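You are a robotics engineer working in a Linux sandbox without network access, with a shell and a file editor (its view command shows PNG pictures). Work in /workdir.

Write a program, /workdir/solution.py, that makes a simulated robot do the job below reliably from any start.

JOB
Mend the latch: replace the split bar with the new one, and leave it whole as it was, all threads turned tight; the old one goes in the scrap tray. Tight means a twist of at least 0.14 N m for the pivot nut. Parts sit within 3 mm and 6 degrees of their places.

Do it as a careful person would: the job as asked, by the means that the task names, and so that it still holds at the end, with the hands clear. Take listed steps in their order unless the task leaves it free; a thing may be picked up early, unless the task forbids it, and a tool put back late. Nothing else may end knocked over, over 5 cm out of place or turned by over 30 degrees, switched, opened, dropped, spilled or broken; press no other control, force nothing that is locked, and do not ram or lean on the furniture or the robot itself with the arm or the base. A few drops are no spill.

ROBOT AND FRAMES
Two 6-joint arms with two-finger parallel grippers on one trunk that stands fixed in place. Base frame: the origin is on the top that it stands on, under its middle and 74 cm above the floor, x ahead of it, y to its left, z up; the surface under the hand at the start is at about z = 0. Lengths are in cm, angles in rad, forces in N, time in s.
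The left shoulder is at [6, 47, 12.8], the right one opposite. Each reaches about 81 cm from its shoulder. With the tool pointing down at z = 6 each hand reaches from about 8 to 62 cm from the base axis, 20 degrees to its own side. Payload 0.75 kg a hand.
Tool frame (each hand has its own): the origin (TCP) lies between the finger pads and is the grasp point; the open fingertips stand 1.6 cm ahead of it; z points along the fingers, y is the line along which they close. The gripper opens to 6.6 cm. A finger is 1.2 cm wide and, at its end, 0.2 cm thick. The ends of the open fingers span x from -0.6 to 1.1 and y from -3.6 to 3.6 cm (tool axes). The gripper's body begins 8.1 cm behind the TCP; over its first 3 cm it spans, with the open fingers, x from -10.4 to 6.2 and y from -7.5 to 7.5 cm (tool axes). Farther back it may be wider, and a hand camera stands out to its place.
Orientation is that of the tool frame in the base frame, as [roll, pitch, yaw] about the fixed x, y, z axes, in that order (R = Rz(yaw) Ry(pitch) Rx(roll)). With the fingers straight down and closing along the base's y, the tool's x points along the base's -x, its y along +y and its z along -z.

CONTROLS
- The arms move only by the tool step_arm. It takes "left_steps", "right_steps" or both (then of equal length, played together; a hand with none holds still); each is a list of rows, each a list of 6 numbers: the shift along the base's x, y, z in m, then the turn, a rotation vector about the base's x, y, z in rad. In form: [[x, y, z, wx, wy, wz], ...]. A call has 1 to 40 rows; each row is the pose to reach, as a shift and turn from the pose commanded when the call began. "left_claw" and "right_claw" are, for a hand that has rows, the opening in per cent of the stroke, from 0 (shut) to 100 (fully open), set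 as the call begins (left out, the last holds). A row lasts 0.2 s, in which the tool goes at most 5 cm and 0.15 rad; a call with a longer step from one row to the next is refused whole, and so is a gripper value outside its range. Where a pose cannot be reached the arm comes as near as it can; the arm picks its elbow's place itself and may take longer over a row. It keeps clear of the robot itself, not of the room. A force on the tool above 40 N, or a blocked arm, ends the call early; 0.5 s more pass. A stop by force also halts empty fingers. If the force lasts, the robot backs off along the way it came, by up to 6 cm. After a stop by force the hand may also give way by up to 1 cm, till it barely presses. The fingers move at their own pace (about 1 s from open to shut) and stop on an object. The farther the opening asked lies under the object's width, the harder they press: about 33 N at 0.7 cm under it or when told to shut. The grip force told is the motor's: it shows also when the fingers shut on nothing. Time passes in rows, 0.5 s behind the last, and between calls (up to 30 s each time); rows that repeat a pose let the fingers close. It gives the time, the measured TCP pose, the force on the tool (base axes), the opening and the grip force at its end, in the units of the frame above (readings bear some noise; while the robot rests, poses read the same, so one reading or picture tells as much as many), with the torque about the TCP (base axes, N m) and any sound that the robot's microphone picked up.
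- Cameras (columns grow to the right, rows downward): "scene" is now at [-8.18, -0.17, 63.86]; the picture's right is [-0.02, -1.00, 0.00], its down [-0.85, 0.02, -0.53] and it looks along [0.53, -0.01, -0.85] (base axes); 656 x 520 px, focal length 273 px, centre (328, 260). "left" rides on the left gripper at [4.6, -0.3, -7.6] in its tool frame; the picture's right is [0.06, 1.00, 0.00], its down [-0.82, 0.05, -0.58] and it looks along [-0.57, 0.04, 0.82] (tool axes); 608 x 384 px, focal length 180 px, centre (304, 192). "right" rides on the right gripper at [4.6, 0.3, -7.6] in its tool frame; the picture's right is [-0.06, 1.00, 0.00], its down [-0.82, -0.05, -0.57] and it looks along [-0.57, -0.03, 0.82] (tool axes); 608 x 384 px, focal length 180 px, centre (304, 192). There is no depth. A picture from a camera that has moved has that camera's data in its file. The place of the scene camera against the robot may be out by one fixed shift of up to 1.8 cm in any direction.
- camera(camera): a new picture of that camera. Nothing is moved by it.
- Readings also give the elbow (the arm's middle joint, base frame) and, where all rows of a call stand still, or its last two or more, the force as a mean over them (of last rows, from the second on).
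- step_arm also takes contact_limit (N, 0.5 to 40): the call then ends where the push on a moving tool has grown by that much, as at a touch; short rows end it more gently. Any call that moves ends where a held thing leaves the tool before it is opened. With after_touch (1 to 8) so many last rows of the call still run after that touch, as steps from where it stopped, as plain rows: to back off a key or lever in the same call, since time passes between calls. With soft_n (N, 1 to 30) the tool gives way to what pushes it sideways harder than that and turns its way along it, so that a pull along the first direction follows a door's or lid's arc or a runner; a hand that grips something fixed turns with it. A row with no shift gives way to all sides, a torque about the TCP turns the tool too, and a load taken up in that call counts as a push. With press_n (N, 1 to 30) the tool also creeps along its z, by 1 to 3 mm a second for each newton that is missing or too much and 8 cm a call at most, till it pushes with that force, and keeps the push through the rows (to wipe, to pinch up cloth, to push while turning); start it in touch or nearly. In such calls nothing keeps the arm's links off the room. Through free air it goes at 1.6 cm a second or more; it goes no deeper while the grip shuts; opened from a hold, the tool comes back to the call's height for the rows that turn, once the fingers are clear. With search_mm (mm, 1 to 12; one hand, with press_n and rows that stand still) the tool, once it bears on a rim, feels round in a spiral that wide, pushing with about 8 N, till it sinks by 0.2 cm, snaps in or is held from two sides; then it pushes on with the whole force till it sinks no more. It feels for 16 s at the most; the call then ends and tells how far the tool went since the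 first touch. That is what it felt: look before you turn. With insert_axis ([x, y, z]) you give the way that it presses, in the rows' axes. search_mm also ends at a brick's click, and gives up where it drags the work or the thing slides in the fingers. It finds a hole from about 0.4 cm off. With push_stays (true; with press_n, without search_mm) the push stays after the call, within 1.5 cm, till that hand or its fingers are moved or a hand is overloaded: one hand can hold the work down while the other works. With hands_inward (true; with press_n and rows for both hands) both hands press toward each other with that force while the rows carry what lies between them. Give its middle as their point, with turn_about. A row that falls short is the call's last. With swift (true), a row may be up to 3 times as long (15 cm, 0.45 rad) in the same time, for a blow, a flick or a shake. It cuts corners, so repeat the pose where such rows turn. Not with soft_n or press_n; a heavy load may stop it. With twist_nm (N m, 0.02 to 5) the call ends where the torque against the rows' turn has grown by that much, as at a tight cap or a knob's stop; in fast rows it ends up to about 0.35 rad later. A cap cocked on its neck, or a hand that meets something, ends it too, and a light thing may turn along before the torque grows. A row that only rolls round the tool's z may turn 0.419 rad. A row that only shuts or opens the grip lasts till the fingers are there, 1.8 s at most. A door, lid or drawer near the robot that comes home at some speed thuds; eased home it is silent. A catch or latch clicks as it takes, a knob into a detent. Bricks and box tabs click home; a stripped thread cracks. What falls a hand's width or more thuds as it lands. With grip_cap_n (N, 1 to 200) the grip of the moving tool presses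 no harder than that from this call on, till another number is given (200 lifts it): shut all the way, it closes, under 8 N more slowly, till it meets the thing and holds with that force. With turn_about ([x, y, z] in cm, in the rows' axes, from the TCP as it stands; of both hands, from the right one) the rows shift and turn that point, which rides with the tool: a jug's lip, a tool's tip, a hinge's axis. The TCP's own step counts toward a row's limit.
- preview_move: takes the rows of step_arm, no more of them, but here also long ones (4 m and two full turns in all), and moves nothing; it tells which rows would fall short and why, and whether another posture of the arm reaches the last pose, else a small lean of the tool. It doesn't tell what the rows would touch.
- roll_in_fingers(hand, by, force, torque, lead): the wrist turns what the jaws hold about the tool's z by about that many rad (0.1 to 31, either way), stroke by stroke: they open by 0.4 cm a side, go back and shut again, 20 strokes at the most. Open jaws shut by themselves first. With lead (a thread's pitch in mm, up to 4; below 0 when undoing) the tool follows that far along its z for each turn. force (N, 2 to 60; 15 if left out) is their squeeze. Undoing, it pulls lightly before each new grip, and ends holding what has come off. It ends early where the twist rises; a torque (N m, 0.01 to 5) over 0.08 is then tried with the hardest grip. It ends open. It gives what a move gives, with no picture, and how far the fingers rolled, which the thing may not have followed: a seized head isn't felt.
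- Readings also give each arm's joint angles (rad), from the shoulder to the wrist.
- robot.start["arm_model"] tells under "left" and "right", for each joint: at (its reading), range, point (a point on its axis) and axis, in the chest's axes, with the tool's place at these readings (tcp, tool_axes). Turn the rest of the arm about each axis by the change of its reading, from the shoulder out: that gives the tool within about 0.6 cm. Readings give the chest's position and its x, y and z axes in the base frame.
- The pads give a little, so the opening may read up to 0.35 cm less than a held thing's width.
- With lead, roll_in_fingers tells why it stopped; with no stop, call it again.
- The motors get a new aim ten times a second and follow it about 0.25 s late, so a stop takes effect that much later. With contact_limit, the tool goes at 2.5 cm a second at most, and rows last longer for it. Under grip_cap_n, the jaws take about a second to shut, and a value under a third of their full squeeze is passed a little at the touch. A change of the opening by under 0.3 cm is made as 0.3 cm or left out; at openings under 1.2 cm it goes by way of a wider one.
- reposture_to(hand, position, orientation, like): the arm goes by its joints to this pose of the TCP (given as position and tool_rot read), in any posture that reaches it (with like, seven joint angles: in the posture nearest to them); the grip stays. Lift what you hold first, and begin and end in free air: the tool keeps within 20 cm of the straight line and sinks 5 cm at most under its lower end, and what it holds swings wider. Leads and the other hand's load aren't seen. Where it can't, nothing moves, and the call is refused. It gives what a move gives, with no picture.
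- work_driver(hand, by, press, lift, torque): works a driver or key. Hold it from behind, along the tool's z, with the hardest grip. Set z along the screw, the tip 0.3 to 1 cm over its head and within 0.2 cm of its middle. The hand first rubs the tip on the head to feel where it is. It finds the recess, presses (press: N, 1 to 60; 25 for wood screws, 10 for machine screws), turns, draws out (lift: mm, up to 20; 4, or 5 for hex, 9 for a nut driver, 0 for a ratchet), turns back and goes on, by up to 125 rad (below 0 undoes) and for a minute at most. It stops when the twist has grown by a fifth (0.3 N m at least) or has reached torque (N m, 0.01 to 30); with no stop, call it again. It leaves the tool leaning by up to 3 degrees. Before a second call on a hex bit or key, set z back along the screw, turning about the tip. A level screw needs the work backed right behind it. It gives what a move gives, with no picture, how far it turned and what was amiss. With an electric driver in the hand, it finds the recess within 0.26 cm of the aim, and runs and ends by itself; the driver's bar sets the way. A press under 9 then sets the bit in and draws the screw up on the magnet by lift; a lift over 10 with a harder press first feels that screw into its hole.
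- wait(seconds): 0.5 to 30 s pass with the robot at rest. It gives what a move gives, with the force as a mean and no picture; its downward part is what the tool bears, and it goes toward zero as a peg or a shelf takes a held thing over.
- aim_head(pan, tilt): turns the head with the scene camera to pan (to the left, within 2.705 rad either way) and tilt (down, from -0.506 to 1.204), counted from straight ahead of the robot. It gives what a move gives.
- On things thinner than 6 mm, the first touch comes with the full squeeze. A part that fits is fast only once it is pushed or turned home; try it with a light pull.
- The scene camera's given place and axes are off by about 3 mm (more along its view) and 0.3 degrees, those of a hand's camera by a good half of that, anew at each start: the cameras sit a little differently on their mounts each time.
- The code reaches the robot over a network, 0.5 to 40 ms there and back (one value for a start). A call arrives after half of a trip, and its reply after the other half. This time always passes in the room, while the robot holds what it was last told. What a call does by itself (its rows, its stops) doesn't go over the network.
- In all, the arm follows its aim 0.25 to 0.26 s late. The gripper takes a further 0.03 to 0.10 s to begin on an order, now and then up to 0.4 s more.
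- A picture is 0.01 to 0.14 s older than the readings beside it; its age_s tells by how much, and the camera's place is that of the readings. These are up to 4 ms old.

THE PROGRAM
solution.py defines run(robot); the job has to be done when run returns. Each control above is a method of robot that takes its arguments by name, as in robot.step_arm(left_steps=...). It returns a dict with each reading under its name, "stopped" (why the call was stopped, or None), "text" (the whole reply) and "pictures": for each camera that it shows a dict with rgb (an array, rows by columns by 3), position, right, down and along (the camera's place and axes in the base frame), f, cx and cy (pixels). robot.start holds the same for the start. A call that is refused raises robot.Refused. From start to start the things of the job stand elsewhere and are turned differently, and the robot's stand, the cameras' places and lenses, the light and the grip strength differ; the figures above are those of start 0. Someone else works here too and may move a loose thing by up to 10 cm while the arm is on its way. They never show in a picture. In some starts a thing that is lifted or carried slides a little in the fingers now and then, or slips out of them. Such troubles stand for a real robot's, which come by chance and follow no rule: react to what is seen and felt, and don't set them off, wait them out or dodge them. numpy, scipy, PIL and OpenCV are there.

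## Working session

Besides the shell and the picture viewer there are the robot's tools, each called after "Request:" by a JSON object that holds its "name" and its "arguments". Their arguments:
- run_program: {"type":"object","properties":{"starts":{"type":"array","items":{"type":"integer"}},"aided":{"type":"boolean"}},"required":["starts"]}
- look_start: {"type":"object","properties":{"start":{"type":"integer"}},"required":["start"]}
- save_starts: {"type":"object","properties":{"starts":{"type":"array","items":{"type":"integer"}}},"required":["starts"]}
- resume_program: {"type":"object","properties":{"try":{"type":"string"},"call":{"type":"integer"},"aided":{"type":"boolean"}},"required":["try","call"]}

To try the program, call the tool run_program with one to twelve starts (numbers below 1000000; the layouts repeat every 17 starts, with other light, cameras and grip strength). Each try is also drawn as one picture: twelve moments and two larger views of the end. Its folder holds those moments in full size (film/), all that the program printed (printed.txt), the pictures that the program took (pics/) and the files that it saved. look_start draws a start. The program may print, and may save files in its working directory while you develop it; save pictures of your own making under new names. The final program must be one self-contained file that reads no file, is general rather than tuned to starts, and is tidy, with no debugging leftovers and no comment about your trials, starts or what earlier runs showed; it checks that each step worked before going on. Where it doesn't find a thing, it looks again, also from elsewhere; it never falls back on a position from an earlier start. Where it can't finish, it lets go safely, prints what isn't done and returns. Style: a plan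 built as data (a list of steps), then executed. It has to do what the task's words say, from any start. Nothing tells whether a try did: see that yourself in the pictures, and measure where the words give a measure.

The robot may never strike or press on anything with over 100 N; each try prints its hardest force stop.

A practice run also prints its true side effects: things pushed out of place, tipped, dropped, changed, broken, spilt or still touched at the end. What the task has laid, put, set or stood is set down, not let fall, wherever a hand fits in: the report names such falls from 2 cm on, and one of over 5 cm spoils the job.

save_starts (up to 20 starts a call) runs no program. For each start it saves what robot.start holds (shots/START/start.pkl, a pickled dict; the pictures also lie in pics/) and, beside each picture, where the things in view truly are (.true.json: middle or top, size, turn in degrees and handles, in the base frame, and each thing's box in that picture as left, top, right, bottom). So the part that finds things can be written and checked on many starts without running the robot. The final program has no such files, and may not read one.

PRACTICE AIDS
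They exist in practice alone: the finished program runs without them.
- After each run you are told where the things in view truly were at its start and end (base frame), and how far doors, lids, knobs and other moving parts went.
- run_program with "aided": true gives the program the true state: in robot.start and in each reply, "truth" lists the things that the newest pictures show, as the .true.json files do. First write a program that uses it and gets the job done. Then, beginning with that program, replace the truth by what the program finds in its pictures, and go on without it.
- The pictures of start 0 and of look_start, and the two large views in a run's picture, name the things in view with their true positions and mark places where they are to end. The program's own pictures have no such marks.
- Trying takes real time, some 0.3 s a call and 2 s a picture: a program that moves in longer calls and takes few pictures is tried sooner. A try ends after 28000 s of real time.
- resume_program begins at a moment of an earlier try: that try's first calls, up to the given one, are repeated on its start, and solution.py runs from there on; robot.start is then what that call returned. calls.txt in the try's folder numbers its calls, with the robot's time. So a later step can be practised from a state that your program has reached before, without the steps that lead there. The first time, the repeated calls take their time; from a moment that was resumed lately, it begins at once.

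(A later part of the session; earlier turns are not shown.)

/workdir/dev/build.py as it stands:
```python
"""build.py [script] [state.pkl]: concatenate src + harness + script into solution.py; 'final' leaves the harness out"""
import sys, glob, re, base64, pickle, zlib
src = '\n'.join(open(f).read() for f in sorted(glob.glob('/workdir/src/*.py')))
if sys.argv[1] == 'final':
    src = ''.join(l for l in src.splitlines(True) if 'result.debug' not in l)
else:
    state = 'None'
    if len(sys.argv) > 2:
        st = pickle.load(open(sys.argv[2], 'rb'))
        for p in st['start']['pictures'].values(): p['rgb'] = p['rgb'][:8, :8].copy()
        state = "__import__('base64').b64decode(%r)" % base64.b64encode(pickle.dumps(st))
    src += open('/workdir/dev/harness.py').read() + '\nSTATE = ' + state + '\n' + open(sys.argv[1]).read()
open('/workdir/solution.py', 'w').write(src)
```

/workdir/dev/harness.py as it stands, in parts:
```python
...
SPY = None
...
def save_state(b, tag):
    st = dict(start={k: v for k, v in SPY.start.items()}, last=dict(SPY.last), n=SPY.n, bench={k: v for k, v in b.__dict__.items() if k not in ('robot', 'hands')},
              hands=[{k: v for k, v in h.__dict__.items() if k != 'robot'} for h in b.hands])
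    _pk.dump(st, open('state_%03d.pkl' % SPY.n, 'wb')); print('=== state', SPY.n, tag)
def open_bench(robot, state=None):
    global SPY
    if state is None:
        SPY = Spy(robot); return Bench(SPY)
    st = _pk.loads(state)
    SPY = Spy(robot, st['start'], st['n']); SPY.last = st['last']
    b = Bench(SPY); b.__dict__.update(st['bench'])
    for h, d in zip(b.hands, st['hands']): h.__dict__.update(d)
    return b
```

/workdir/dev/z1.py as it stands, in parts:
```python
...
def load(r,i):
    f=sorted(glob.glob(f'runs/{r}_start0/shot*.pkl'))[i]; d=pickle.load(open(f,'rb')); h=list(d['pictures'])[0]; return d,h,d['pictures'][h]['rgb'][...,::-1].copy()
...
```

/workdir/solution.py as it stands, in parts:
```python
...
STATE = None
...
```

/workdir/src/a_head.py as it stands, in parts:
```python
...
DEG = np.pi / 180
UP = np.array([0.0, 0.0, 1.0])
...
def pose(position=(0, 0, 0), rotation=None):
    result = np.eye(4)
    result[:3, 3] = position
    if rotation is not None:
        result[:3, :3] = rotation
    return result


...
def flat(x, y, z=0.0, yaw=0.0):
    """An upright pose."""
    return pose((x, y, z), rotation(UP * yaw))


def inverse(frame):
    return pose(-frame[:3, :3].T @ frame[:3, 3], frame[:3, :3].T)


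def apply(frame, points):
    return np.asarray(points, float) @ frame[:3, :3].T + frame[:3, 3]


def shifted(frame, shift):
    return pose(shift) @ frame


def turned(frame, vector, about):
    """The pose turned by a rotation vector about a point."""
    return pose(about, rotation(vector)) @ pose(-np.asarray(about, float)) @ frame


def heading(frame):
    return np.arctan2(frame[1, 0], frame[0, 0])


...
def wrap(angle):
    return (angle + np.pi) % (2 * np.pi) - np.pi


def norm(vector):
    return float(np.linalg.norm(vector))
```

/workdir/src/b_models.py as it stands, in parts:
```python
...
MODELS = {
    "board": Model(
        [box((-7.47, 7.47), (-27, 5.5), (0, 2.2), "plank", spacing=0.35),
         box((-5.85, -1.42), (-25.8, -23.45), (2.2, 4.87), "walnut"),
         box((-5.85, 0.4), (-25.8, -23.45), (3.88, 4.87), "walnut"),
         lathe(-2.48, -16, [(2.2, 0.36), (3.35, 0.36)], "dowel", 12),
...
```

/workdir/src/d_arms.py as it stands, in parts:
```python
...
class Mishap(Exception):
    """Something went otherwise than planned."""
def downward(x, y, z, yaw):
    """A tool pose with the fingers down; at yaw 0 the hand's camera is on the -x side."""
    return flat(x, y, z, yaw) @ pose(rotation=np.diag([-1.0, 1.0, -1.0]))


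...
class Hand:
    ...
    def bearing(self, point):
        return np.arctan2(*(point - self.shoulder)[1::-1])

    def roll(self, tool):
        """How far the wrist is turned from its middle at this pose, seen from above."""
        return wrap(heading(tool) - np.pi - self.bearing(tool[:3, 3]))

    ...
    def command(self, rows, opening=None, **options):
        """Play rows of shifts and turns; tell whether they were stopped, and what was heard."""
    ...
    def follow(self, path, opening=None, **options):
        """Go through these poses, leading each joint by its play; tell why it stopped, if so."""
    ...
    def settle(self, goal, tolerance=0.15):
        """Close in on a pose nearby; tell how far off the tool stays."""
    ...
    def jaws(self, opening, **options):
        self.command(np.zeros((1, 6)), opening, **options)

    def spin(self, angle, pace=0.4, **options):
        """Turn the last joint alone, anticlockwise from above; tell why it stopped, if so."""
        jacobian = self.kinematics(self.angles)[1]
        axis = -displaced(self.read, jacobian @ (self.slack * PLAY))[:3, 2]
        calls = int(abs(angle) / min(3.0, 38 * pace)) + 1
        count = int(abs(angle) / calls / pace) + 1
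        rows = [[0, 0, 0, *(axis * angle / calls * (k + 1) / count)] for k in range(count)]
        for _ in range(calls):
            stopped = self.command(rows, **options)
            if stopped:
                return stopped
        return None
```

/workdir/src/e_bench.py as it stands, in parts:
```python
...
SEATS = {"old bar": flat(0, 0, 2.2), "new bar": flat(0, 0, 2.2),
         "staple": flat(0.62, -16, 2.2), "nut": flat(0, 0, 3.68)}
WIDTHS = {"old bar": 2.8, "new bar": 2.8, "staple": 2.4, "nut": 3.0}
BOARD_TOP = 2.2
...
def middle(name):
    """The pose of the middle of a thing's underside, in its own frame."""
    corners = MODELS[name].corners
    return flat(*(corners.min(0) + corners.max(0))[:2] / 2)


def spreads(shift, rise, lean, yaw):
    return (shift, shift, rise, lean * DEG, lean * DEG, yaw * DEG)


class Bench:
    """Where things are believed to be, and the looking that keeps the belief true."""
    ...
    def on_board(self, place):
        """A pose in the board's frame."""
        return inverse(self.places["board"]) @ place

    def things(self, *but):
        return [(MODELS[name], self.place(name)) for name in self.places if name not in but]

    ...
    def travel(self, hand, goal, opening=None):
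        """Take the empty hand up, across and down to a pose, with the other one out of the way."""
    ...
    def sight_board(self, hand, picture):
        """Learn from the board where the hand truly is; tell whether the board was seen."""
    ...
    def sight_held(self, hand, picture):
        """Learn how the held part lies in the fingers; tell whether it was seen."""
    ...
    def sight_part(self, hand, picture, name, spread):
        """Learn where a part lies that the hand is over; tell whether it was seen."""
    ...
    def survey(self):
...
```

View /workdir/v/a.png

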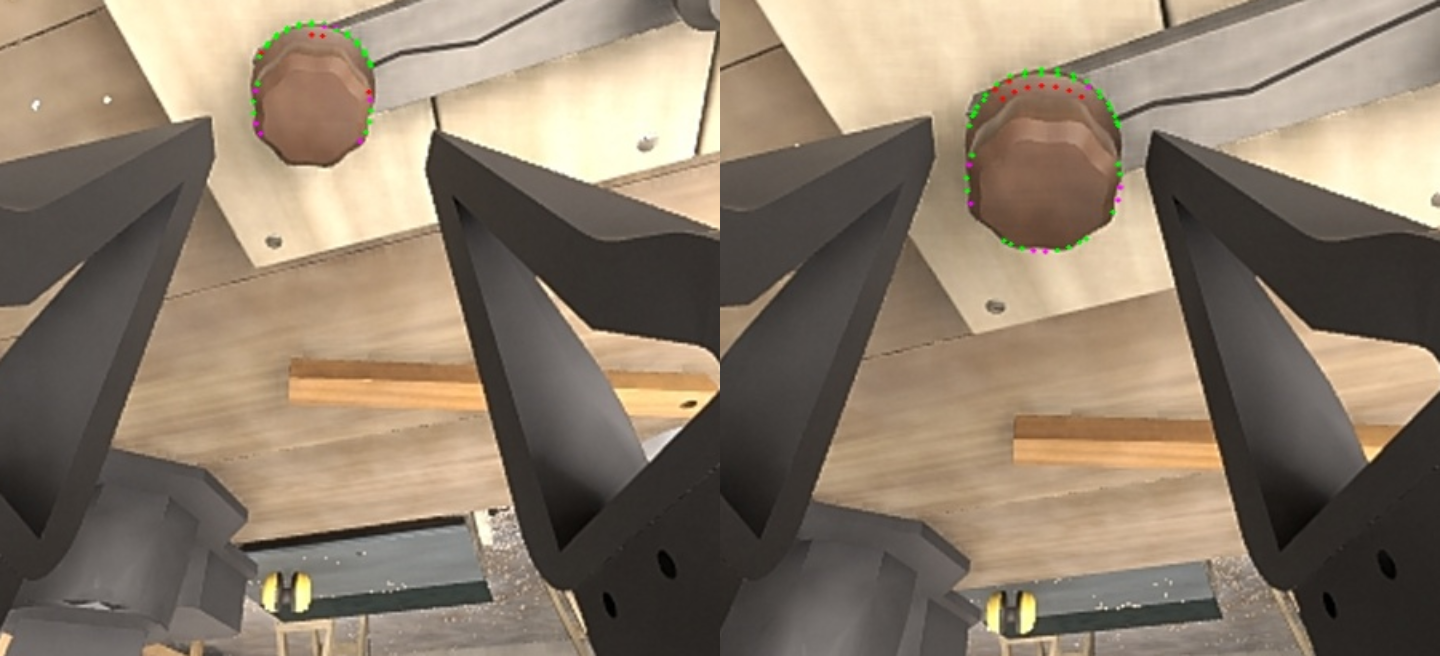

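```bash
cd /workdir && cat > src/f_routes.py <<'E'

# ---------------------------------------------------------------- grips and routes

CARRY_HEIGHT = {"old bar": 7.0, "new bar": 7.0, "staple": 5.6, "nut": 5.4}
GAPE = 1.5  # how much wider than a part the fingers open


def grips(name, on_latch):
    """Tool poses in a part's frame by which it can be held, the better ones first."""
    if name == "nut":
        return [downward(0, 0, 2.3, turn * np.pi / 4) for turn in range(8)]
    if name == "staple":
        return [downward(0, 0, 3.25, yaw) for yaw in (0, np.pi)]
    if on_latch:
        return [downward(0, -along, 1.85, -np.pi / 2) for along in (4, 5.5, 7)]
    return [downward(0, -along, 1.85, yaw) for along in (13, 16, 8, 19, 5, 22)
            for yaw in (-np.pi / 2, np.pi / 2)]


def raised(place, height):
    return shifted(place, UP * max(0, height - place[2, 3]))


def clearance(points, things):
    """About how far the points stay from the things."""
    least = np.inf
    for model, place in things:
        local = apply(inverse(place), points)
        for solid in model.solids:
            least = min(least, (local @ solid.planes[:, :3].T + solid.planes[:, 3]).max(1).min())
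    return least


def footprint(name, place):
    """Points all over a part's underside."""
    low, high = MODELS[name].corners.min(0), MODELS[name].corners.max(0)
    return apply(place, [(x, y, 0.6) for x in np.linspace(low[0], high[0], 3)
                         for y in np.linspace(low[1], high[1], 19)])


class Router:
    """Chooses hands, grips and ways by which the parts can be moved."""

    def __init__(self, bench):
        self.bench = bench

    def crowding(self, points):
        """How far points reach toward the robot itself, or past the latch where tall things stand."""
        local = apply(inverse(self.bench.places["board"]), points)
        depths = [np.minimum(local[:, 0] - 10, local[:, 1] + 34), local[:, 1] - 14,
                  7 - np.hypot(*points[:, :2].T)]
        depths += [16 - np.hypot(*(points - hand.shoulder)[:, :2].T) for hand in self.bench.hands]
        return max(0, np.max(depths))

    def effort(self, hand, name, place, grip):
        """How awkward it is to hold a part so at this place; infinite where it can't be done."""
        tool = place @ grip
        strain = hand.strain(raised(place, CARRY_HEIGHT[name]) @ grip)
        if strain > 1:
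            return np.inf
        outside = [(x * (0.7 + 0.25 * rise), y * ((WIDTHS[name] + GAPE) / 2 + 0.3 + 0.4 * rise), 1.6 - rise)
                   for x in (-1, 0, 1) for y in (-1, 1) for rise in (0.4, 1.5, 2.5)]
        room = np.inf if place[2, 3] > 0.2 else clearance(apply(tool, outside), self.bench.things(name))
        trunk = np.hypot(*apply(tool, [(-10.4, 0, 0), (0, 0, 0), (6.2, 0, 0)])[:, :2].T).min()
        return strain ** 2 + 10 * max(0, 0.6 - room) + 0.3 * max(0, 11 - trunk)

    def best_leg(self, name, source, targets, on_latch):
        """The cost, hand, grip and target of the easiest way to move a part in one go."""
        best = (np.inf, None, None, None)
        for hand in self.bench.hands:
            for rank, grip in enumerate(grips(name, on_latch)):
                taking = self.effort(hand, name, source, grip) + 0.1 * rank * (name != "nut")
                for target in targets if taking < best[0] else ():
                    cost = (taking + self.effort(hand, name, target, grip)
                            + 0.15 * abs(hand.roll(target @ grip) - hand.roll(source @ grip))
                            + 0.01 * norm((target @ grip - source @ grip)[:3, 3]))
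                    if cost < best[0]:
                        best = (cost, hand, grip, target)
        return best

    def free_spots(self, name):
        """Poses on the bench in front of the latch where a part can be laid."""
        others = self.bench.things(name)
        for x, y, turn in np.ndindex(4, 7, 12):
            place = flat(14 + 4 * x, 5 * y - 15, 0, turn * np.pi / 6) @ inverse(middle(name))
            points = footprint(name, place)
            if self.crowding(points - (2, 0, 0)) == 0 and clearance(points, others) > 2.5:
                yield place

    def first_leg(self, name, targets, to_latch):
        """Hand, grip and target for a part's next move; the target is a stopover if one is needed."""
        source, from_latch = self.bench.places[name], name in self.bench.fitted
        best = self.best_leg(name, source, targets, from_latch or to_latch)
        for spot in self.free_spots(name) if best[0] > 3 else ():
            cost, *leg = self.best_leg(name, source, [spot], from_latch)
            if cost + 1.5 < best[0]:
                cost += 1.5 + self.best_leg(name, spot, targets, to_latch)[0]
                best = (cost, *leg) if cost < best[0] else best
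        if best[0] == np.inf:
            raise Mishap(f"no hand can move the {name} from where it lies")
        return best[1:]

    def route(self, hand, goal):
        """Tool poses that carry the held part level to a pose, turning it where there is room."""
        centre = hand.hold @ middle(hand.held)
        corners = apply(hand.hold, MODELS[hand.held].solids[0].corners)
        start, end = hand.tool, goal @ inverse(hand.hold)
        first, last = (start @ centre)[:3, 3], (end @ centre)[:3, 3]

        def cost(path):
            points = np.array([apply(tool, corners) for tool in path])
            return (sum(self.crowding(some) ** 2 + 100 * max(0, hand.strain(tool) - 1)
                        for tool, some in zip(path, points)) + 0.02 * len(path))

        ways = [[start, end]]
        for x, part in np.ndindex(4, 5):
            via = first + (last - first) * part / 4
            via[0] = 20 + 4.5 * x
            ways.append([start, shifted(start, via - first), shifted(end, via - last), end])
        return min(([tool for a, b in zip(way, way[1:]) for tool in hand.path(a, b, centre[:3, 3], 2.0)]
                    for way in ways), key=cost)
E
cat > src/g_skills.py <<'E'

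# ---------------------------------------------------------------- the work

SWING = 5.7 * DEG  # here the bar is out from under the keeper, and still short of the staple's pin
SWEEP = 2.75  # the wrist turns the nut from this far on one side to as far on the other
PITCH = 0.125
ASIDE = {"nut": flat(-4.8, 2.8, BOARD_TOP), "staple": flat(-5.4, -17, BOARD_TOP, np.pi / 2)}


class Mender(Bench):
    """The skills that the job takes. Each can be begun again after a mishap."""

    def __init__(self, robot):
        super().__init__(robot)
        self.router = Router(self)

    def holder(self, name):
        return next((hand for hand in self.hands if hand.held == name), None)

    def look(self, hand):
        """At the latch: learn where the hand and what it holds truly are."""
        picture = hand.picture()
        if not self.sight_board(hand, picture):
            raise Mishap("the latch board is not in sight")
        if hand.held and not self.sight_held(hand, picture):
            raise Mishap(f"the {hand.held} is not in sight")
        return picture

    def take(self, hand, name, grip):
        """Look at a part on the way down to it, and shut the fingers on it."""
        self.travel(hand, shifted(self.places[name] @ grip, UP * 7), WIDTHS[name] + GAPE)
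        for height, spread in ((3.5, spreads(0.8, 0.5, 1.5, 4)), (0, spreads(0.3, 0.3, 1, 1.5))):
            picture = hand.picture()
            anchored = self.sight_board(hand, picture)
            if not (anchored if name in self.fitted else self.sight_part(hand, picture, name, spread)):
                raise Mishap(f"the {name} is not where it was")
            goal = shifted(self.places[name] @ grip, UP * height)
            if hand.move(goal, contact_limit=15):
                raise Mishap(f"the fingers met something on their way to the {name}")
            hand.settle(goal, 0.25)
        self.grasp(hand, name)

    def grasp(self, hand, name):
        hand.jaws(0)
        if abs(hand.width - WIDTHS[name]) > 0.35:
            raise Mishap(f"the fingers did not get hold of the {name}")
        hand.held, hand.hold = name, inverse(hand.tool) @ self.places[name]
        hand.hold[1, 3] -= (hand.hold @ middle(name))[1, 3] * (name in ("nut", "staple"))

    def release(self, hand, rise=0.0):
        name = hand.held
        self.places[name], hand.held = self.place(name), None
        hand.jaws(WIDTHS[name] + GAPE)
        if rise and hand.move(shifted(hand.tool, UP * rise)):
            raise Mishap(f"the fingers did not come clear of the {name}")

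    def bring(self, hand, place, tolerance):
        """Close in on a pose for the held part."""
        return hand.settle(place @ inverse(hand.hold), tolerance)

    def lift(self, hand):
        """Raise the held part straight up to its carrying height."""
        place = self.place(hand.held)
        rise = raised(place, CARRY_HEIGHT[hand.held])[2, 3] - place[2, 3]
        if rise > 0.5 and hand.move(shifted(hand.tool, UP * rise), stride=0.6):
            raise Mishap(f"the {hand.held} is caught")
        self.fitted.discard(hand.held)
        picture = hand.picture()
        self.sight_board(hand, picture)
        if not self.sight_held(hand, picture):
            raise Mishap(f"the {hand.held} is not in sight")

    def carry(self, hand, target):
        """Take the held part to above a pose."""
        if hand.follow(self.router.route(hand, raised(target, CARRY_HEIGHT[hand.held]))):
            raise Mishap(f"the {hand.held} met something on its way")

    def lower(self, hand, target, force=8):
        """Let the held part down to a pose till it bears; tell how far above that it stands."""
        hand.move(shifted(target @ inverse(hand.hold), -UP * 0.5), stride=0.5, contact_limit=force)
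        return hand.tool[2, 3] - (target @ inverse(hand.hold))[2, 3]

    def lay(self, hand, target):
        """Set the held part down, let go, and see how it lies."""
        name = hand.held
        self.bring(hand, shifted(target, UP * 3), 0.3)
        if all(self.lower(hand, shifted(target, -UP * 0.4)) > 1.2 for _ in range(2)):
            raise Mishap(f"something is in the way of the {name}")
        self.release(hand, 5)
        picture = hand.picture()
        self.sight_board(hand, picture)
        if not self.sight_part(hand, picture, name, spreads(0.5, 0.4, 1.5, 3)):
            raise Mishap(f"the {name} is not where it was laid")

    def fetch(self, name, targets, to_latch):
        """Bring a part to above one of the targets, by a stopover if need be; give hand and target."""
        for _ in range(3):
            hand = self.holder(name)
            if hand:
                target = self.bound[name]
            else:
                hand, grip, target = self.router.first_leg(name, targets, to_latch)
                self.bound[name] = target
                self.take(hand, name, grip)
            if name in self.fitted and name.endswith("bar"):
                self.swing(hand, SWING)
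            self.lift(hand)
            self.carry(hand, target)
            if any(np.allclose(target, one) for one in targets):
                return hand, target
            self.lay(hand, target)
        raise Mishap(f"the {name} could not be brought to its place")

    def swing(self, hand, angle):
        """Turn the held bar about the stud."""
        board = self.places["board"]
        for _ in range(4):
            self.look(hand)
            miss = angle - heading(self.on_board(self.place(hand.held)))
            if abs(miss) < 0.5 * DEG:
                return
            goal = turned(hand.tool, UP * miss, board[:3, 3])
            if hand.follow(hand.path(hand.tool, goal, swing=0.02)):
                break
        raise Mishap(f"the {hand.held} does not swing")

    # The nut.

    def nut_grip(self, hand, roll, height):
        """The tool's pose on the nut, with the wrist at this turn."""
        stud = self.places["board"][:3, 3]
        return downward(*stud[:2], height + 2.3, hand.bearing(stud) + roll)

    def regrip(self, hand, roll, height):
        self.release(hand)
        hand.spin(roll - hand.roll(hand.tool))
        hand.settle(self.nut_grip(hand, roll, height), 0.25)
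        self.places["nut"] = hand.tool @ inverse(grips("nut", True)[0])
        self.grasp(hand, "nut")

    def comes_off(self, hand):
        """Try the held part with a light pull."""
        height = hand.tool[2, 3]
        hand.command(np.zeros((4, 6)), press_n=4, insert_axis=[0, 0, 1])
        return hand.tool[2, 3] - height > 0.5

    def unscrew_nut(self):
        height = self.places["nut"][2, 3]
        hand = min(self.hands, key=lambda one: one.strain(self.nut_grip(one, 0, height)))
        self.take(hand, "nut", inverse(self.places["nut"]) @ self.nut_grip(hand, -SWEEP, height))
        for stroke in range(14):
            hand.spin(SWEEP - hand.roll(hand.tool))
            height += PITCH * SWEEP / np.pi
            if self.comes_off(hand):
                self.fitted.discard("nut")
                return
            self.regrip(hand, -SWEEP, min(height, 4.5))
        raise Mishap("the nut does not come off")
E
cat > dev/x2.py <<'E'
def run(robot):
    b = open_bench(robot, STATE)
    b.bound = {}
    b.survey()
    b.unscrew_nut()
    save_state(b, 'nut off')
    h = b.holder('nut')
    board = b.places['board']
    t = flat(*(board @ ASIDE['nut'])[:3, 3], heading(b.place('nut')))
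    b.lift(h); b.carry(h, t); b.look(h); b.lay(h, t)
    save_state(b, 'nut aside')
    h, t = b.fetch('staple', [board @ ASIDE['staple'] @ flat(0, 0, 0, a) for a in (0, np.pi)], False)
    b.look(h); b.lay(h, t)
    save_state(b, 'staple aside')
    tray = b.places['tray']
    h, t = b.fetch('old bar', [tray @ flat(0, 0, 0.4, a) @ inverse(middle('old bar')) for a in (0, np.pi)], False)
    save_state(b, 'over tray')
    p = h.picture(); b.sight_held(h, p); b.sight_part(h, p, 'tray', spreads(1, .6, 2, 3))
    b.lay(h, b.places['tray'] @ inverse(tray) @ t)
    save_state(b, 'scrapped')
    h, t = b.fetch('new bar', [board @ flat(0, 0, 2.2, SWING)], True)
    b.look(h)
    save_state(b, 'over stud')
E
python3 - <<'E'
import re
s=open('/workdir/dev/harness.py').read()
s=s.replace("if k not in ('robot', 'hands')},","if k not in ('robot', 'hands', 'router')},").replace("return Bench(SPY)","return Mender(SPY)").replace("b = Bench(SPY)","b = Mender(SPY)")
open('/workdir/dev/harness.py','w').write(s)
s=open('/workdir/src/d_arms.py').read()
s=s.replace("calls = int(abs(angle) / min(3.0, 38 * pace)) + 1","calls = int(abs(angle) / pace / 39) + 1")
open('/workdir/src/d_arms.py','w').write(s)
E
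cat > dev/t7.py <<'E'
# offline test of the router on the saved starts
import sys, pickle, json, glob, time
exec('\n'.join(open(f).read() for f in sorted(glob.glob('/workdir/src/*.py'))))
np.set_printoptions(precision=1, suppress=True, linewidth=200)
class R: pass
def bench(s):
    r = R(); r.start = pickle.load(open(f'/workdir/shots/{s}/start.pkl', 'rb'))
    b = Mender(r)
    d = {x['name']: x for x in json.load(open(f'/workdir/shots/{s}/pics/000_scene.true.json'))}
    board = flat(*d['pivot nut']['centre'][:2])
    b.places = {'board': board, **{n: board @ SEATS[n] for n in b.fitted}}
    b.places['tray'] = flat(*d['scrap tray']['centre'][:2], 0, (d['scrap tray']['yaw'] + 180) * DEG)
    b.places['new bar'] = flat(*d['new bar']['centre'][:2], 0, (d['new bar']['yaw'] + 90) * DEG) @ inverse(middle('new bar'))
    return b
def show(p, n):
    c = p @ middle(n); return '(%.0f,%.0f,%.0f°)' % (c[0, 3], c[1, 3], heading(c) / DEG)
def move(b, n, targets, to_latch):
    out = []
    for _ in range(3):
        t0 = time.time()
        h, g, t = b.router.first_leg(n, targets, to_latch)
        h.held, h.hold = n, inverse(g); h.read = raised(b.places[n], CARRY_HEIGHT[n]) @ g
        t1 = time.time()
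        path = b.router.route(h, raised(t, CARRY_HEIGHT[n]))
        cr = max(b.router.crowding(apply(p @ h.hold, MODELS[n].solids[0].corners)) for p in path)
        out.append('%s g%.0f/%.0f roll %.1f>%.1f ->%s n%d crowd %.1f strain %.2f [%.1fs %.1fs]' % (h.name[0], -g[1, 3], wrap(heading(g) - np.pi) / DEG, h.roll(path[0]), h.roll(path[-1]), show(t, n), len(path), cr, max(h.strain(p) for p in path), t1 - t0, time.time() - t1))
        h.held = None; b.places[n] = t; b.fitted.discard(n)
        if any(t is x for x in targets): break
    print('   ', n, ' | '.join(out))
if __name__ == '__main__':
  for s in range(17):
    b = bench(s); board = b.places['board']
    print(s, board[:2, 3], 'new', show(b.places['new bar'], 'new bar'))
    b.places['nut'] = board @ ASIDE['nut']
    move(b, 'staple', [board @ ASIDE['staple'] @ flat(0, 0, 0, a) for a in (0, np.pi)], False)
    move(b, 'old bar', [b.places['tray'] @ flat(0, 0, 0.4, a) @ inverse(middle('old bar')) for a in (0, np.pi)], False)
    move(b, 'new bar', [board @ flat(0, 0, 2.2, SWING)], True)
E
python3 dev/t7.py
```

```text
Traceback (most recent call last):
  File "/workdir/dev/t7.py", line 32, in <module>
    b = bench(s); board = b.places['board']
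  File "/workdir/dev/t7.py", line 9, in bench
    d = {x['name']: x for x in json.load(open(f'/workdir/shots/{s}/pics/000_scene.true.json'))}
         ~^^^^^^^^
TypeError: string indices must be integers, not 'str'
```

```bash
cd /workdir && sed -i "s|000_scene.true.json'))}|000_scene.true.json'))['things']}|" dev/t7.py && python3 dev/t7.py
```

```text
0 [37.7 18. ] new (31,-12,-86°)
    staple l g-0/0 roll 0.8>-0.5 ->(32,1,-90°) n14 crowd 0.0 strain 0.88 [0.0s 0.0s]
    old bar l g4/-90 roll -0.8>-0.9 ->(18,0,-30°) n13 crowd 0.0 strain 0.00 [0.5s 0.1s] | r g13/90 roll -0.3>-0.7 ->(37,-22,-90°) n16 crowd 0.0 strain 0.00 [0.0s 0.1s]
    new bar r g16/90 roll -0.9>-0.3 ->(18,0,-30°) n11 crowd 0.0 strain 0.00 [0.6s 0.0s] | l g4/-90 roll -0.9>-0.7 ->(39,6,6°) n14 crowd 0.0 strain 0.00 [0.0s 0.0s]
1 [37.7 18. ] new (15,13,158°)
    staple l g-0/0 roll 0.8>-0.5 ->(32,1,-90°) n14 crowd 0.0 strain 0.88 [0.0s 0.1s]
    old bar l g4/-90 roll -0.8>-0.9 ->(18,0,-30°) n13 crowd 0.0 strain 0.00 [0.3s 0.0s] | r g13/90 roll -0.3>-0.7 ->(37,-22,-90°) n16 crowd 0.0 strain 0.00 [0.0s 0.1s]
    new bar l g7/-90 roll 2.4>-0.6 ->(39,6,6°) n23 crowd 0.0 strain 0.06 [0.0s 0.1s]
2 [37.7 18. ] new (25,13,178°)
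    staple l g-0/0 roll 0.8>-0.5 ->(32,1,-90°) n14 crowd 0.0 strain 0.88 [0.0s 0.1s]
    old bar l g4/-90 roll -0.7>-0.3 ->(18,0,0°) n11 crowd 0.0 strain 0.00 [0.3s 0.0s] | r g13/90 roll 0.2>-0.7 ->(37,-22,-90°) n17 crowd 0.0 strain 0.00 [0.0s 0.1s]
    new bar l g4/-90 roll 2.6>-0.7 ->(39,6,6°) n26 crowd 0.0 strain 0.00 [0.0s 0.1s]
3 [37.7 -2. ] new (16,-16,138°)
    staple r g-0/0 roll -0.6>0.8 ->(32,-19,90°) n14 crowd 0.0 strain 0.00 [0.0s 0.1s]
    old bar r g6/-90 roll -2.4>-0.2 ->(37,-42,90°) n20 crowd 0.0 strain 0.15 [0.0s 0.1s]
    new bar r g6/-90 roll -0.6>-2.4 ->(39,-14,6°) n20 crowd 0.0 strain 0.37 [0.0s 0.1s]
4 [37.7 18. ] new (16,6,5°)
    staple l g-0/0 roll 0.8>-0.5 ->(32,1,-90°) n14 crowd 0.0 strain 0.88 [0.0s 0.1s]
    old bar l g4/-90 roll -0.7>-0.5 ->(26,0,0°) n7 crowd 0.0 strain 0.00 [0.3s 0.0s] | r g13/90 roll 0.3>-0.7 ->(37,-22,-90°) n14 crowd 0.3 strain 0.13 [0.0s 0.1s]
    new bar l g4/-90 roll -0.2>-0.7 ->(39,6,6°) n12 crowd 0.0 strain 0.00 [0.0s 0.1s]
5 [37.7 18. ] new (17,-0,15°)
    staple l g-0/0 roll 0.8>-0.5 ->(32,1,-90°) n14 crowd 0.0 strain 0.88 [0.0s 0.1s]
    old bar l g4/-90 roll -0.7>-0.5 ->(26,5,0°) n6 crowd 0.0 strain 0.00 [0.2s 0.0s] | r g16/90 roll 0.4>-0.8 ->(37,-22,-90°) n29 crowd 0.0 strain 0.30 [0.0s 0.1s]
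    new bar l g4/-90 roll -0.0>-0.7 ->(39,6,6°) n12 crowd 0.0 strain 0.00 [0.0s 0.0s]
6 [37.7 -2. ] new (12,-21,57°)
    staple r g-0/0 roll -0.6>0.8 ->(32,-19,90°) n14 crowd 0.0 strain 0.00 [0.0s 0.1s]
    old bar r g6/-90 roll -2.4>-0.2 ->(37,-42,90°) n20 crowd 0.0 strain 0.16 [0.0s 0.1s]
    new bar r g6/-90 roll -2.1>-2.4 ->(39,-14,6°) n17 crowd 0.0 strain 0.37 [0.0s 0.1s]
7 [37.7 18. ] new (22,11,-178°)
    staple l g-0/0 roll 0.8>-0.5 ->(32,1,-90°) n14 crowd 0.0 strain 0.88 [0.0s 0.1s]
    old bar l g4/-90 roll -0.7>-0.2 ->(14,0,0°) n13 crowd 0.0 strain 0.00 [0.2s 0.1s] | r g13/90 roll 0.1>-0.7 ->(37,-22,-90°) n18 crowd 0.0 strain 0.00 [0.0s 0.1s]
    new bar l g6/-90 roll 2.7>-0.7 ->(39,6,6°) n26 crowd 0.0 strain 0.27 [0.0s 0.1s]
8 [37.7  3. ] new (20,-2,23°)
    staple r g-0/0 roll -0.7>0.7 ->(32,-14,90°) n14 crowd 0.0 strain 0.00 [0.0s 0.1s]
    old bar r g7/-90 roll -2.4>-0.4 ->(37,-37,90°) n19 crowd 0.0 strain 0.49 [0.0s 0.1s]
    new bar r g7/-90 roll -2.5>-2.4 ->(39,-9,6°) n11 crowd 0.0 strain 0.71 [0.0s 0.1s]
9 [37.7 18. ] new (22,-12,88°)
    staple l g-0/0 roll 0.8>-0.5 ->(32,1,-90°) n14 crowd 0.0 strain 0.88 [0.0s 0.1s]
    old bar l g4/-90 roll -0.8>-1.0 ->(18,5,-30°) n13 crowd 0.0 strain 0.00 [0.4s 0.0s] | r g16/90 roll -0.4>-0.8 ->(37,-22,-90°) n19 crowd 0.0 strain 0.07 [0.0s 0.1s]
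    new bar r g13/-90 roll -1.3>-2.7 ->(26,0,0°) n13 crowd 0.0 strain 0.41 [0.6s 0.0s] | l g4/-90 roll -0.5>-0.7 ->(39,6,6°) n8 crowd 0.0 strain 0.00 [0.0s 0.0s]
10 [37.7  3. ] new (17,-10,34°)
    staple r g-0/0 roll -0.7>0.7 ->(32,-14,90°) n14 crowd 0.0 strain 0.00 [0.0s 0.0s]
    old bar r g7/-90 roll -2.4>-0.4 ->(37,-37,90°) n19 crowd 0.0 strain 0.48 [0.0s 0.1s]
    new bar r g7/-90 roll -2.4>-2.4 ->(39,-9,6°) n13 crowd 0.0 strain 0.71 [0.0s 0.0s]
11 [37.7 18. ] new (34,25,91°)
    staple l g-0/0 roll 0.8>-0.5 ->(32,1,-90°) n14 crowd 0.0 strain 0.87 [0.0s 0.0s]
    old bar l g4/-90 roll -0.8>-1.0 ->(18,5,-30°) n13 crowd 0.0 strain 0.00 [0.3s 0.1s] | r g16/90 roll -0.4>-0.8 ->(35,-16,-87°) n16 crowd 0.9 strain 0.09 [0.0s 0.1s]
    new bar l g4/-90 roll 0.9>-0.7 ->(39,6,6°) n24 crowd 0.0 strain 0.00 [0.0s 0.1s]
12 [37.7  8. ] new (15,4,33°)
    staple r g-0/0 roll -0.8>0.6 ->(32,-9,90°) n14 crowd 0.0 strain 0.29 [0.0s 0.1s]Traceback (most recent call last):
  File "/workdir/dev/t7.py", line 36, in <module>
    move(b, 'old bar', [b.places['tray'] @ flat(0, 0, 0.4, a) @ inverse(middle('old bar')) for a in (0, np.pi)], False)
    ~~~~^^^^^^^^^^^^^^^^^^^^^^^^^^^^^^^^^^^^^^^^^^^^^^^^^^^^^^^^^^^^^^^^^^^^^^^^^^^^^^^^^^^^^^^^^^^^^^^^^^^^^^^^^^^^^^^
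  File "/workdir/dev/t7.py", line 21, in move
    h, g, t = b.router.first_leg(n, targets, to_latch)
              ~~~~~~~~~~~~~~~~~~^^^^^^^^^^^^^^^^^^^^^^
  File "<string>", line 844, in first_leg
Mishap: no hand can move the old bar from where it lies
```

```bash
cd /workdir && python3 - <<'E'
s=open('src/f_routes.py').read()
old=s[s.index("    def free_spots"):s.index("    def route")]
new='''    def free_spots(self, name):
        """Poses on the bench in front of the latch where a part can be laid, each with a cost."""
        others = self.bench.things(name)
        for x, y, turn in np.ndindex(5, 11, 18):
            place = flat(14 + 3 * x, 4 * y - 20, 0, turn * np.pi / 9) @ inverse(middle(name))
            points = footprint(name, place)
            room = clearance(points, others) if self.crowding(points - (2, 0, 0)) == 0 else 0
            if room > 1.2:
                yield place, 1.5 + max(0, 3 - room)

    def first_leg(self, name, targets, to_latch):
        """Hand, grip and target for a part's next move; the target is a stopover if one is needed."""
        source, from_latch = self.bench.places[name], name in self.bench.fitted
        best = self.best_leg(name, source, targets, from_latch or to_latch)
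        for spot, extra in self.free_spots(name) if best[0] > 3 else ():
            cost, *leg = self.best_leg(name, source, [spot], from_latch)
            if cost + extra < best[0]:
                cost += extra + self.best_leg(name, spot, targets, to_latch)[0]
                best = (cost, *leg) if cost < best[0] else best
        if best[0] == np.inf:
            raise Mishap(f"no hand can move the {name} from where it lies")
        return best[1:]

'''
s=s.replace(old,new).replace("local[:, 1] - 14,","local[:, 1] - 16,")
open('src/f_routes.py','w').write(s)
s=open('src/g_skills.py').read()
s=s.replace("self.places[name] @ grip, UP * 7)","self.places[name] @ grip, UP * 6)")
open('src/g_skills.py','w').write(s)
E
python3 dev/t7.py | grep -v staple; python3 - <<'E'
import pickle,numpy as np
s=pickle.load(open('/workdir/shots/0/start.pkl','rb'))
m=s['arm_model']['left']; p=np.array(m['point']); print(p, m['range'], np.linalg.norm(np.diff(p,axis=0),axis=1), m['tcp'])
E
```

```text
0 [37.7 18. ] new (31,-12,-86°)
    old bar l g4/-90 roll -0.8>-1.1 ->(17,0,-40°) n14 crowd 0.0 strain 0.00 [1.6s 0.1s] | r g13/-90 roll 2.6>2.4 ->(37,-22,-90°) n16 crowd 0.0 strain 0.00 [0.0s 0.1s]
    new bar r g16/-90 roll 2.2>2.6 ->(17,0,-40°) n11 crowd 0.0 strain 0.00 [2.6s 0.1s] | l g4/-90 roll -1.1>-0.7 ->(39,6,6°) n15 crowd 0.0 strain 0.00 [0.0s 0.0s]
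1 [37.7 18. ] new (15,13,158°)
    old bar l g4/-90 roll -0.8>-0.8 ->(20,0,-20°) n11 crowd 0.0 strain 0.00 [0.8s 0.0s] | r g13/90 roll -0.1>-0.7 ->(37,-22,-90°) n16 crowd 0.0 strain 0.00 [0.0s 0.1s]
    new bar l g7/-90 roll 2.4>-0.6 ->(39,6,6°) n23 crowd 0.0 strain 0.06 [0.0s 0.1s]
2 [37.7 18. ] new (25,13,178°)
    old bar l g4/-90 roll -0.8>-0.6 ->(14,0,-20°) n14 crowd 0.0 strain 0.00 [0.7s 0.0s] | r g13/90 roll -0.2>-0.7 ->(37,-22,-90°) n18 crowd 0.0 strain 0.00 [0.0s 0.1s]
    new bar l g4/-90 roll 2.6>-0.7 ->(39,6,6°) n26 crowd 0.0 strain 0.00 [0.0s 0.1s]
3 [37.7 -2. ] new (16,-16,138°)
    old bar r g6/-90 roll -2.4>-0.2 ->(37,-42,90°) n20 crowd 0.0 strain 0.15 [0.0s 0.1s]
    new bar r g6/-90 roll -0.6>-2.4 ->(39,-14,6°) n20 crowd 0.0 strain 0.37 [0.0s 0.1s]
4 [37.7 18. ] new (16,6,5°)
    old bar l g4/-90 roll -0.7>-0.5 ->(26,0,0°) n7 crowd 0.0 strain 0.00 [0.5s 0.0s] | r g13/90 roll 0.3>-0.7 ->(37,-22,-90°) n14 crowd 0.3 strain 0.13 [0.0s 0.1s]
    new bar l g4/-90 roll -0.2>-0.7 ->(39,6,6°) n12 crowd 0.0 strain 0.00 [0.0s 0.0s]
5 [37.7 18. ] new (17,-0,15°)
    old bar l g4/-90 roll -0.7>-0.5 ->(26,4,0°) n6 crowd 0.0 strain 0.00 [0.7s 0.0s] | r g16/90 roll 0.4>-0.8 ->(37,-22,-90°) n29 crowd 0.0 strain 0.20 [0.0s 0.1s]
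    new bar l g4/-90 roll -0.0>-0.7 ->(39,6,6°) n12 crowd 0.0 strain 0.00 [0.0s 0.0s]
6 [37.7 -2. ] new (12,-21,57°)
    old bar r g6/-90 roll -2.4>-0.2 ->(37,-42,90°) n20 crowd 0.0 strain 0.16 [0.0s 0.1s]
    new bar r g6/-90 roll -2.1>-2.4 ->(39,-14,6°) n17 crowd 0.0 strain 0.37 [0.0s 0.0s]
7 [37.7 18. ] new (22,11,-178°)
    old bar l g4/-90 roll -0.7>-0.2 ->(14,0,0°) n13 crowd 0.0 strain 0.00 [0.5s 0.0s] | r g13/90 roll 0.1>-0.7 ->(37,-22,-90°) n18 crowd 0.0 strain 0.00 [0.0s 0.1s]
    new bar l g6/-90 roll 2.7>-0.7 ->(39,6,6°) n26 crowd 0.0 strain 0.27 [0.0s 0.1s]
8 [37.7  3. ] new (20,-2,23°)
    old bar r g7/-90 roll -2.4>-0.4 ->(37,-37,90°) n19 crowd 0.0 strain 0.49 [0.0s 0.1s]
    new bar r g7/-90 roll -2.5>-2.4 ->(39,-9,6°) n11 crowd 0.0 strain 0.71 [0.0s 0.0s]
9 [37.7 18. ] new (22,-12,88°)
    old bar l g4/-90 roll -0.8>-1.1 ->(17,4,-40°) n14 crowd 0.0 strain 0.00 [1.1s 0.0s] | r g13/-90 roll 2.6>2.4 ->(37,-22,-90°) n18 crowd 0.0 strain 0.27 [0.0s 0.1s]
    new bar r g13/-90 roll -1.3>-2.5 ->(20,0,20°) n10 crowd 0.0 strain 0.04 [2.2s 0.0s] | l g4/-90 roll -0.0>-0.7 ->(39,6,6°) n11 crowd 0.0 strain 0.00 [0.0s 0.0s]
10 [37.7  3. ] new (17,-10,34°)
    old bar r g7/-90 roll -2.4>-0.4 ->(37,-37,90°) n19 crowd 0.0 strain 0.48 [0.0s 0.1s]
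    new bar r g7/-90 roll -2.4>-2.4 ->(39,-9,6°) n13 crowd 0.0 strain 0.71 [0.0s 0.1s]
11 [37.7 18. ] new (34,25,91°)
    old bar l g4/-90 roll -0.8>-1.0 ->(14,0,-40°) n16 crowd 0.0 strain 0.00 [1.0s 0.1s] | r g13/-90 roll 2.6>2.4 ->(35,-16,-87°) n15 crowd 0.9 strain 0.00 [0.0s 0.1s]
    new bar l g4/-90 roll 0.9>-0.7 ->(39,6,6°) n24 crowd 0.0 strain 0.00 [0.0s 0.1s]
12 [37.7  8. ] new (15,4,33°)
    old bar l g4/-90 roll -0.6>0.2 ->(14,-8,20°) n14 crowd 0.0 strain 0.55 [0.6s 0.0s] | r g13/90 roll 0.5>-0.5 ->(37,-32,-90°) n19 crowd 0.0 strain 0.00 [0.0s 0.1s]
    new bar l g4/-90 roll 0.4>-0.5 ->(39,-4,6°) n15 crowd 0.0 strain 0.68 [0.0s 0.0s]
13 [37.7 18. ] new (18,14,141°)
    old bar l g4/-90 roll -0.8>-1.1 ->(17,0,-40°) n14 crowd 0.0 strain 0.00 [0.7s 0.0s] | r g13/-90 roll 2.6>2.4 ->(37,-22,-90°) n16 crowd 0.0 strain 0.00 [0.0s 0.1s]
    new bar l g6/-90 roll 2.1>-0.7 ->(39,6,6°) n20 crowd 0.0 strain 0.00 [0.0s 0.1s]
14 [37.7 18. ] new (20,4,159°)
    old bar l g4/-90 roll -0.8>-0.6 ->(14,4,-20°) n14 crowd 0.0 strain 0.00 [0.6s 0.0s] | r g13/90 roll -0.2>-0.7 ->(37,-22,-90°) n19 crowd 0.0 strain 0.19 [0.0s 0.1s]
    new bar l g6/-90 roll 2.4>-0.7 ->(39,6,6°) n23 crowd 0.0 strain 0.29 [0.0s 0.1s]
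15 [37.7 18. ] new (19,13,36°)
    old bar l g4/-90 roll -0.7>0.6 ->(17,0,40°) n14 crowd 0.0 strain 0.00 [0.9s 0.1s] | r g13/-90 roll -2.1>-0.7 ->(37,-22,90°) n16 crowd 0.0 strain 0.00 [0.0s 0.1s]
    new bar l g4/-90 roll 0.2>-0.7 ->(39,6,6°) n13 crowd 0.0 strain 0.00 [0.0s 0.1s]
16 [37.7 -2. ] new (17,-6,-142°)
    old bar r g6/-90 roll -2.4>-0.2 ->(37,-42,90°) n20 crowd 0.0 strain 0.16 [0.0s 0.1s]
    new bar r g6/-90 roll 1.0>-2.4 ->(39,-14,6°) n31 crowd 0.0 strain 0.37 [0.0s 0.1s]
[[ 6.   47.   -4.8 ]
 [ 6.   47.    0.  ]
 [ 6.   47.    0.  ]
 [13.81 37.31 27.94]
 [26.33 21.76 29.1 ]
 [32.6  13.99 29.68]
 [32.43 14.16 19.21]] [[-3.05433, 3.05433], [-1.81514, 1.22173], [0.0, 0.0], [0.03491, 3.10669], [-3.05433, 3.05433], [-1.8326, 2.19911], [-3.05433, 3.05433]] [ 4.8         0.         30.58652971 19.99746234 10.00110994 10.4727599 ] [32.29, 14.32, 9.71]
```

```bash
cd /workdir && sed -i 's/return strain \*\* 2 + 10 \* max(0, 0.6 - room) + 0.3 \* max(0, 11 - trunk)/return (strain ** 2 + 0.03 * abs(hand.roll(tool))\n                + 10 * max(0, 0.6 - room) + 0.3 * max(0, 11 - trunk))/' src/f_routes.py && python3 dev/build.py dev/x2.py && python3 -c "import ast;ast.parse(open('solution.py').read())"
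```

```text
(no output)
```

Request:
{"name": "run_program", "arguments": {"starts": [1], "aided": true}}

```text
start 1: the program crashed; ended at 138 s after 79 calls; force stops 0; side effects: none; picture: runs/010_start1/film.png
truly, at the start (base frame, cm): new bar middle [14.8, 13.3, 2.0], turned 68.0 degrees; latch staple middle [38.3, 2.0, 3.6], turned -90.0 degrees; latch keeper middle [35.0, -6.6, 3.6], turned -90.0 degrees; pivot nut middle [37.7, 18.0, 4.9], turned -90.0 degrees; split bar middle [37.7, 6.0, 4.2], turned -90.0 degrees; latch scrap top [36.7, -22.0, 0.4], turned -90.0 degrees; scrap tray middle [36.7, -22.0, 1.5], turned -90.0 degrees; latch leaflet middle [58.7, 12.2, 13.3], turned -90.0 degrees; front shoe middle [24.4, 47.1, 2.5], turned -90.0 degrees; shoe spring middle [26.3, 52.9, 1.4], turned -90.0 degrees; shoe spring middle [22.5, 52.9, 1.4], turned -90.0 degrees
truly, at the end (base frame, cm): new bar middle [14.8, 13.3, 2.0], turned 68.0 degrees; latch staple middle [38.3, 2.0, 3.6], turned -90.0 degrees; latch keeper middle [35.0, -6.6, 3.6], turned -90.0 degrees; pivot nut middle [39.5, 25.4, 1.3], turned 15.0 degrees; split bar middle [37.7, 6.0, 4.2], turned -90.0 degrees; latch scrap top [36.7, -22.0, 0.4], turned -90.0 degrees; latch leaflet middle [58.7, 12.2, 13.3], turned -90.0 degrees; scrap tray middle [36.7, -22.0, 1.5], turned -90.0 degrees; front shoe middle [24.4, 47.1, 2.5], turned -90.0 degrees; shoe spring middle [26.3, 52.9, 1.4], turned -90.0 degrees; shoe spring middle [22.5, 52.9, 1.4], turned -90.0 degrees
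19, -0.039, -0.366] F [5.6, -4.7, -0.2] T [0.08, 0.02, 0.09] w 4.48 
#69 l t123 2x[-0.06 -0.61 -0.55  0.    0.01  0.01]  p [37.46, 17.65, 7.25] r [3.11, -0.046, -0.359] F [-1.4, 2.4, 0.3] T [0.09, 0.0, -0.08] w 4.48 
#70 l t124 2x[ 0.06  0.01 -0.58  0.01  0.01  0.01]  p [37.3, 17.76, 6.6] r [3.117, -0.024, -0.349] F [-4.6, 5.7, -0.4] T [-0.09, -0.02, -0.04] w 4.48 
#71 l t125 1x[0. 0. 0. 0. 0. 0.] {'left_claw': 0.0} p [37.37, 17.61, 6.73] r [3.112, -0.028, -0.347] F [-2.5, 3.6, 1.1] T [-0.01, -0.07, -0.01] w 3.0 
#72 l t128 14x[ 0.    0.    0.   -0.07  0.18  5.49]  p [37.83, 17.51, 6.79] r [3.128, -0.042, -1.145] F [4.4, -2.1, 4.6] T [0.09, 0.06, -0.08] w 3.0 
#73 l t130 4x[0. 0. 0. 0. 0. 0.] {'press_n': 4, 'insert_axis': [0, 0, 1]} p [37.39, 17.73, 6.82] r [3.113, -0.021, -1.136] F [1.1, 0.5, -2.6] T [-0.01, -0.07, -0.04] w 2.96 
#74 l t131 1x[0. 0. 0. 0. 0. 0.] {'left_claw': 68.18181818181819} p [37.36, 17.75, 6.86] r [3.113, -0.019, -1.136] F [-0.8, 0.8, -2.8] T [-0.02, -0.11, -0.03] w 4.48 
#75 l t134 14x[ 0.    0.    0.   -0.12 -0.13 -5.49]  p [37.5, 17.39, 7.09] r [3.142, 0.0, -0.337] F [5.9, -5.1, -1.2] T [0.02, -0.04, 0.05] w 4.48 
#76 l t135 2x[ 0.04  0.63  0.2  -0.04 -0.03 -0.01]  p [37.46, 17.88, 7.33] r [3.112, -0.04, -0.361] F [4.7, -6.1, -0.9] T [0.06, 0.05, 0.05] w 4.48 
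#77 l t136 2x[-0.06 -0.53 -0.48  0.01  0.01  0.01]  p [37.49, 17.85, 7.32] r [3.112, -0.044, -0.354] F [-4.1, 2.9, -0.1] T [-0.03, -0.04, -0.09] w 4.48 
#78 l t137 2x[-0.04 -0.27 -0.59  0.01  0.01  0.01]  p [37.42, 17.56, 6.76] r [3.114, -0.026, -0.345] F [-4.4, 5.3, -0.6] T [-0.05, -0.07, -0.07] w 4.48 
#79 l t138 1x[0. 0. 0. 0. 0. 0.] {'left_claw': 0.0} p [37.47, 17.51, 6.76] r [3.112, -0.03, -0.345] F [-1.6, 2.5, 0.2] T [0.05, 0.03, -0.06] w 0.0 
Traceback (most recent call last):
  File "solution.py", line 1096, in run
    b.unscrew_nut()
    ~~~~~~~~~~~~~^^
  File "solution.py", line 1025, in unscrew_nut
    self.regrip(hand, -SWEEP, min(height, 4.5))
    ~~~~~~~~~~~^^^^^^^^^^^^^^^^^^^^^^^^^^^^^^^^
  File "solution.py", line 1007, in regrip
    self.grasp(hand, "nut")
    ~~~~~~~~~~^^^^^^^^^^^^^
  File "solution.py", line 914, in grasp
    raise Mishap(f"the fingers did not get hold of the {name}")
<run_path>.Mishap: the fingers did not get hold of the nut
```

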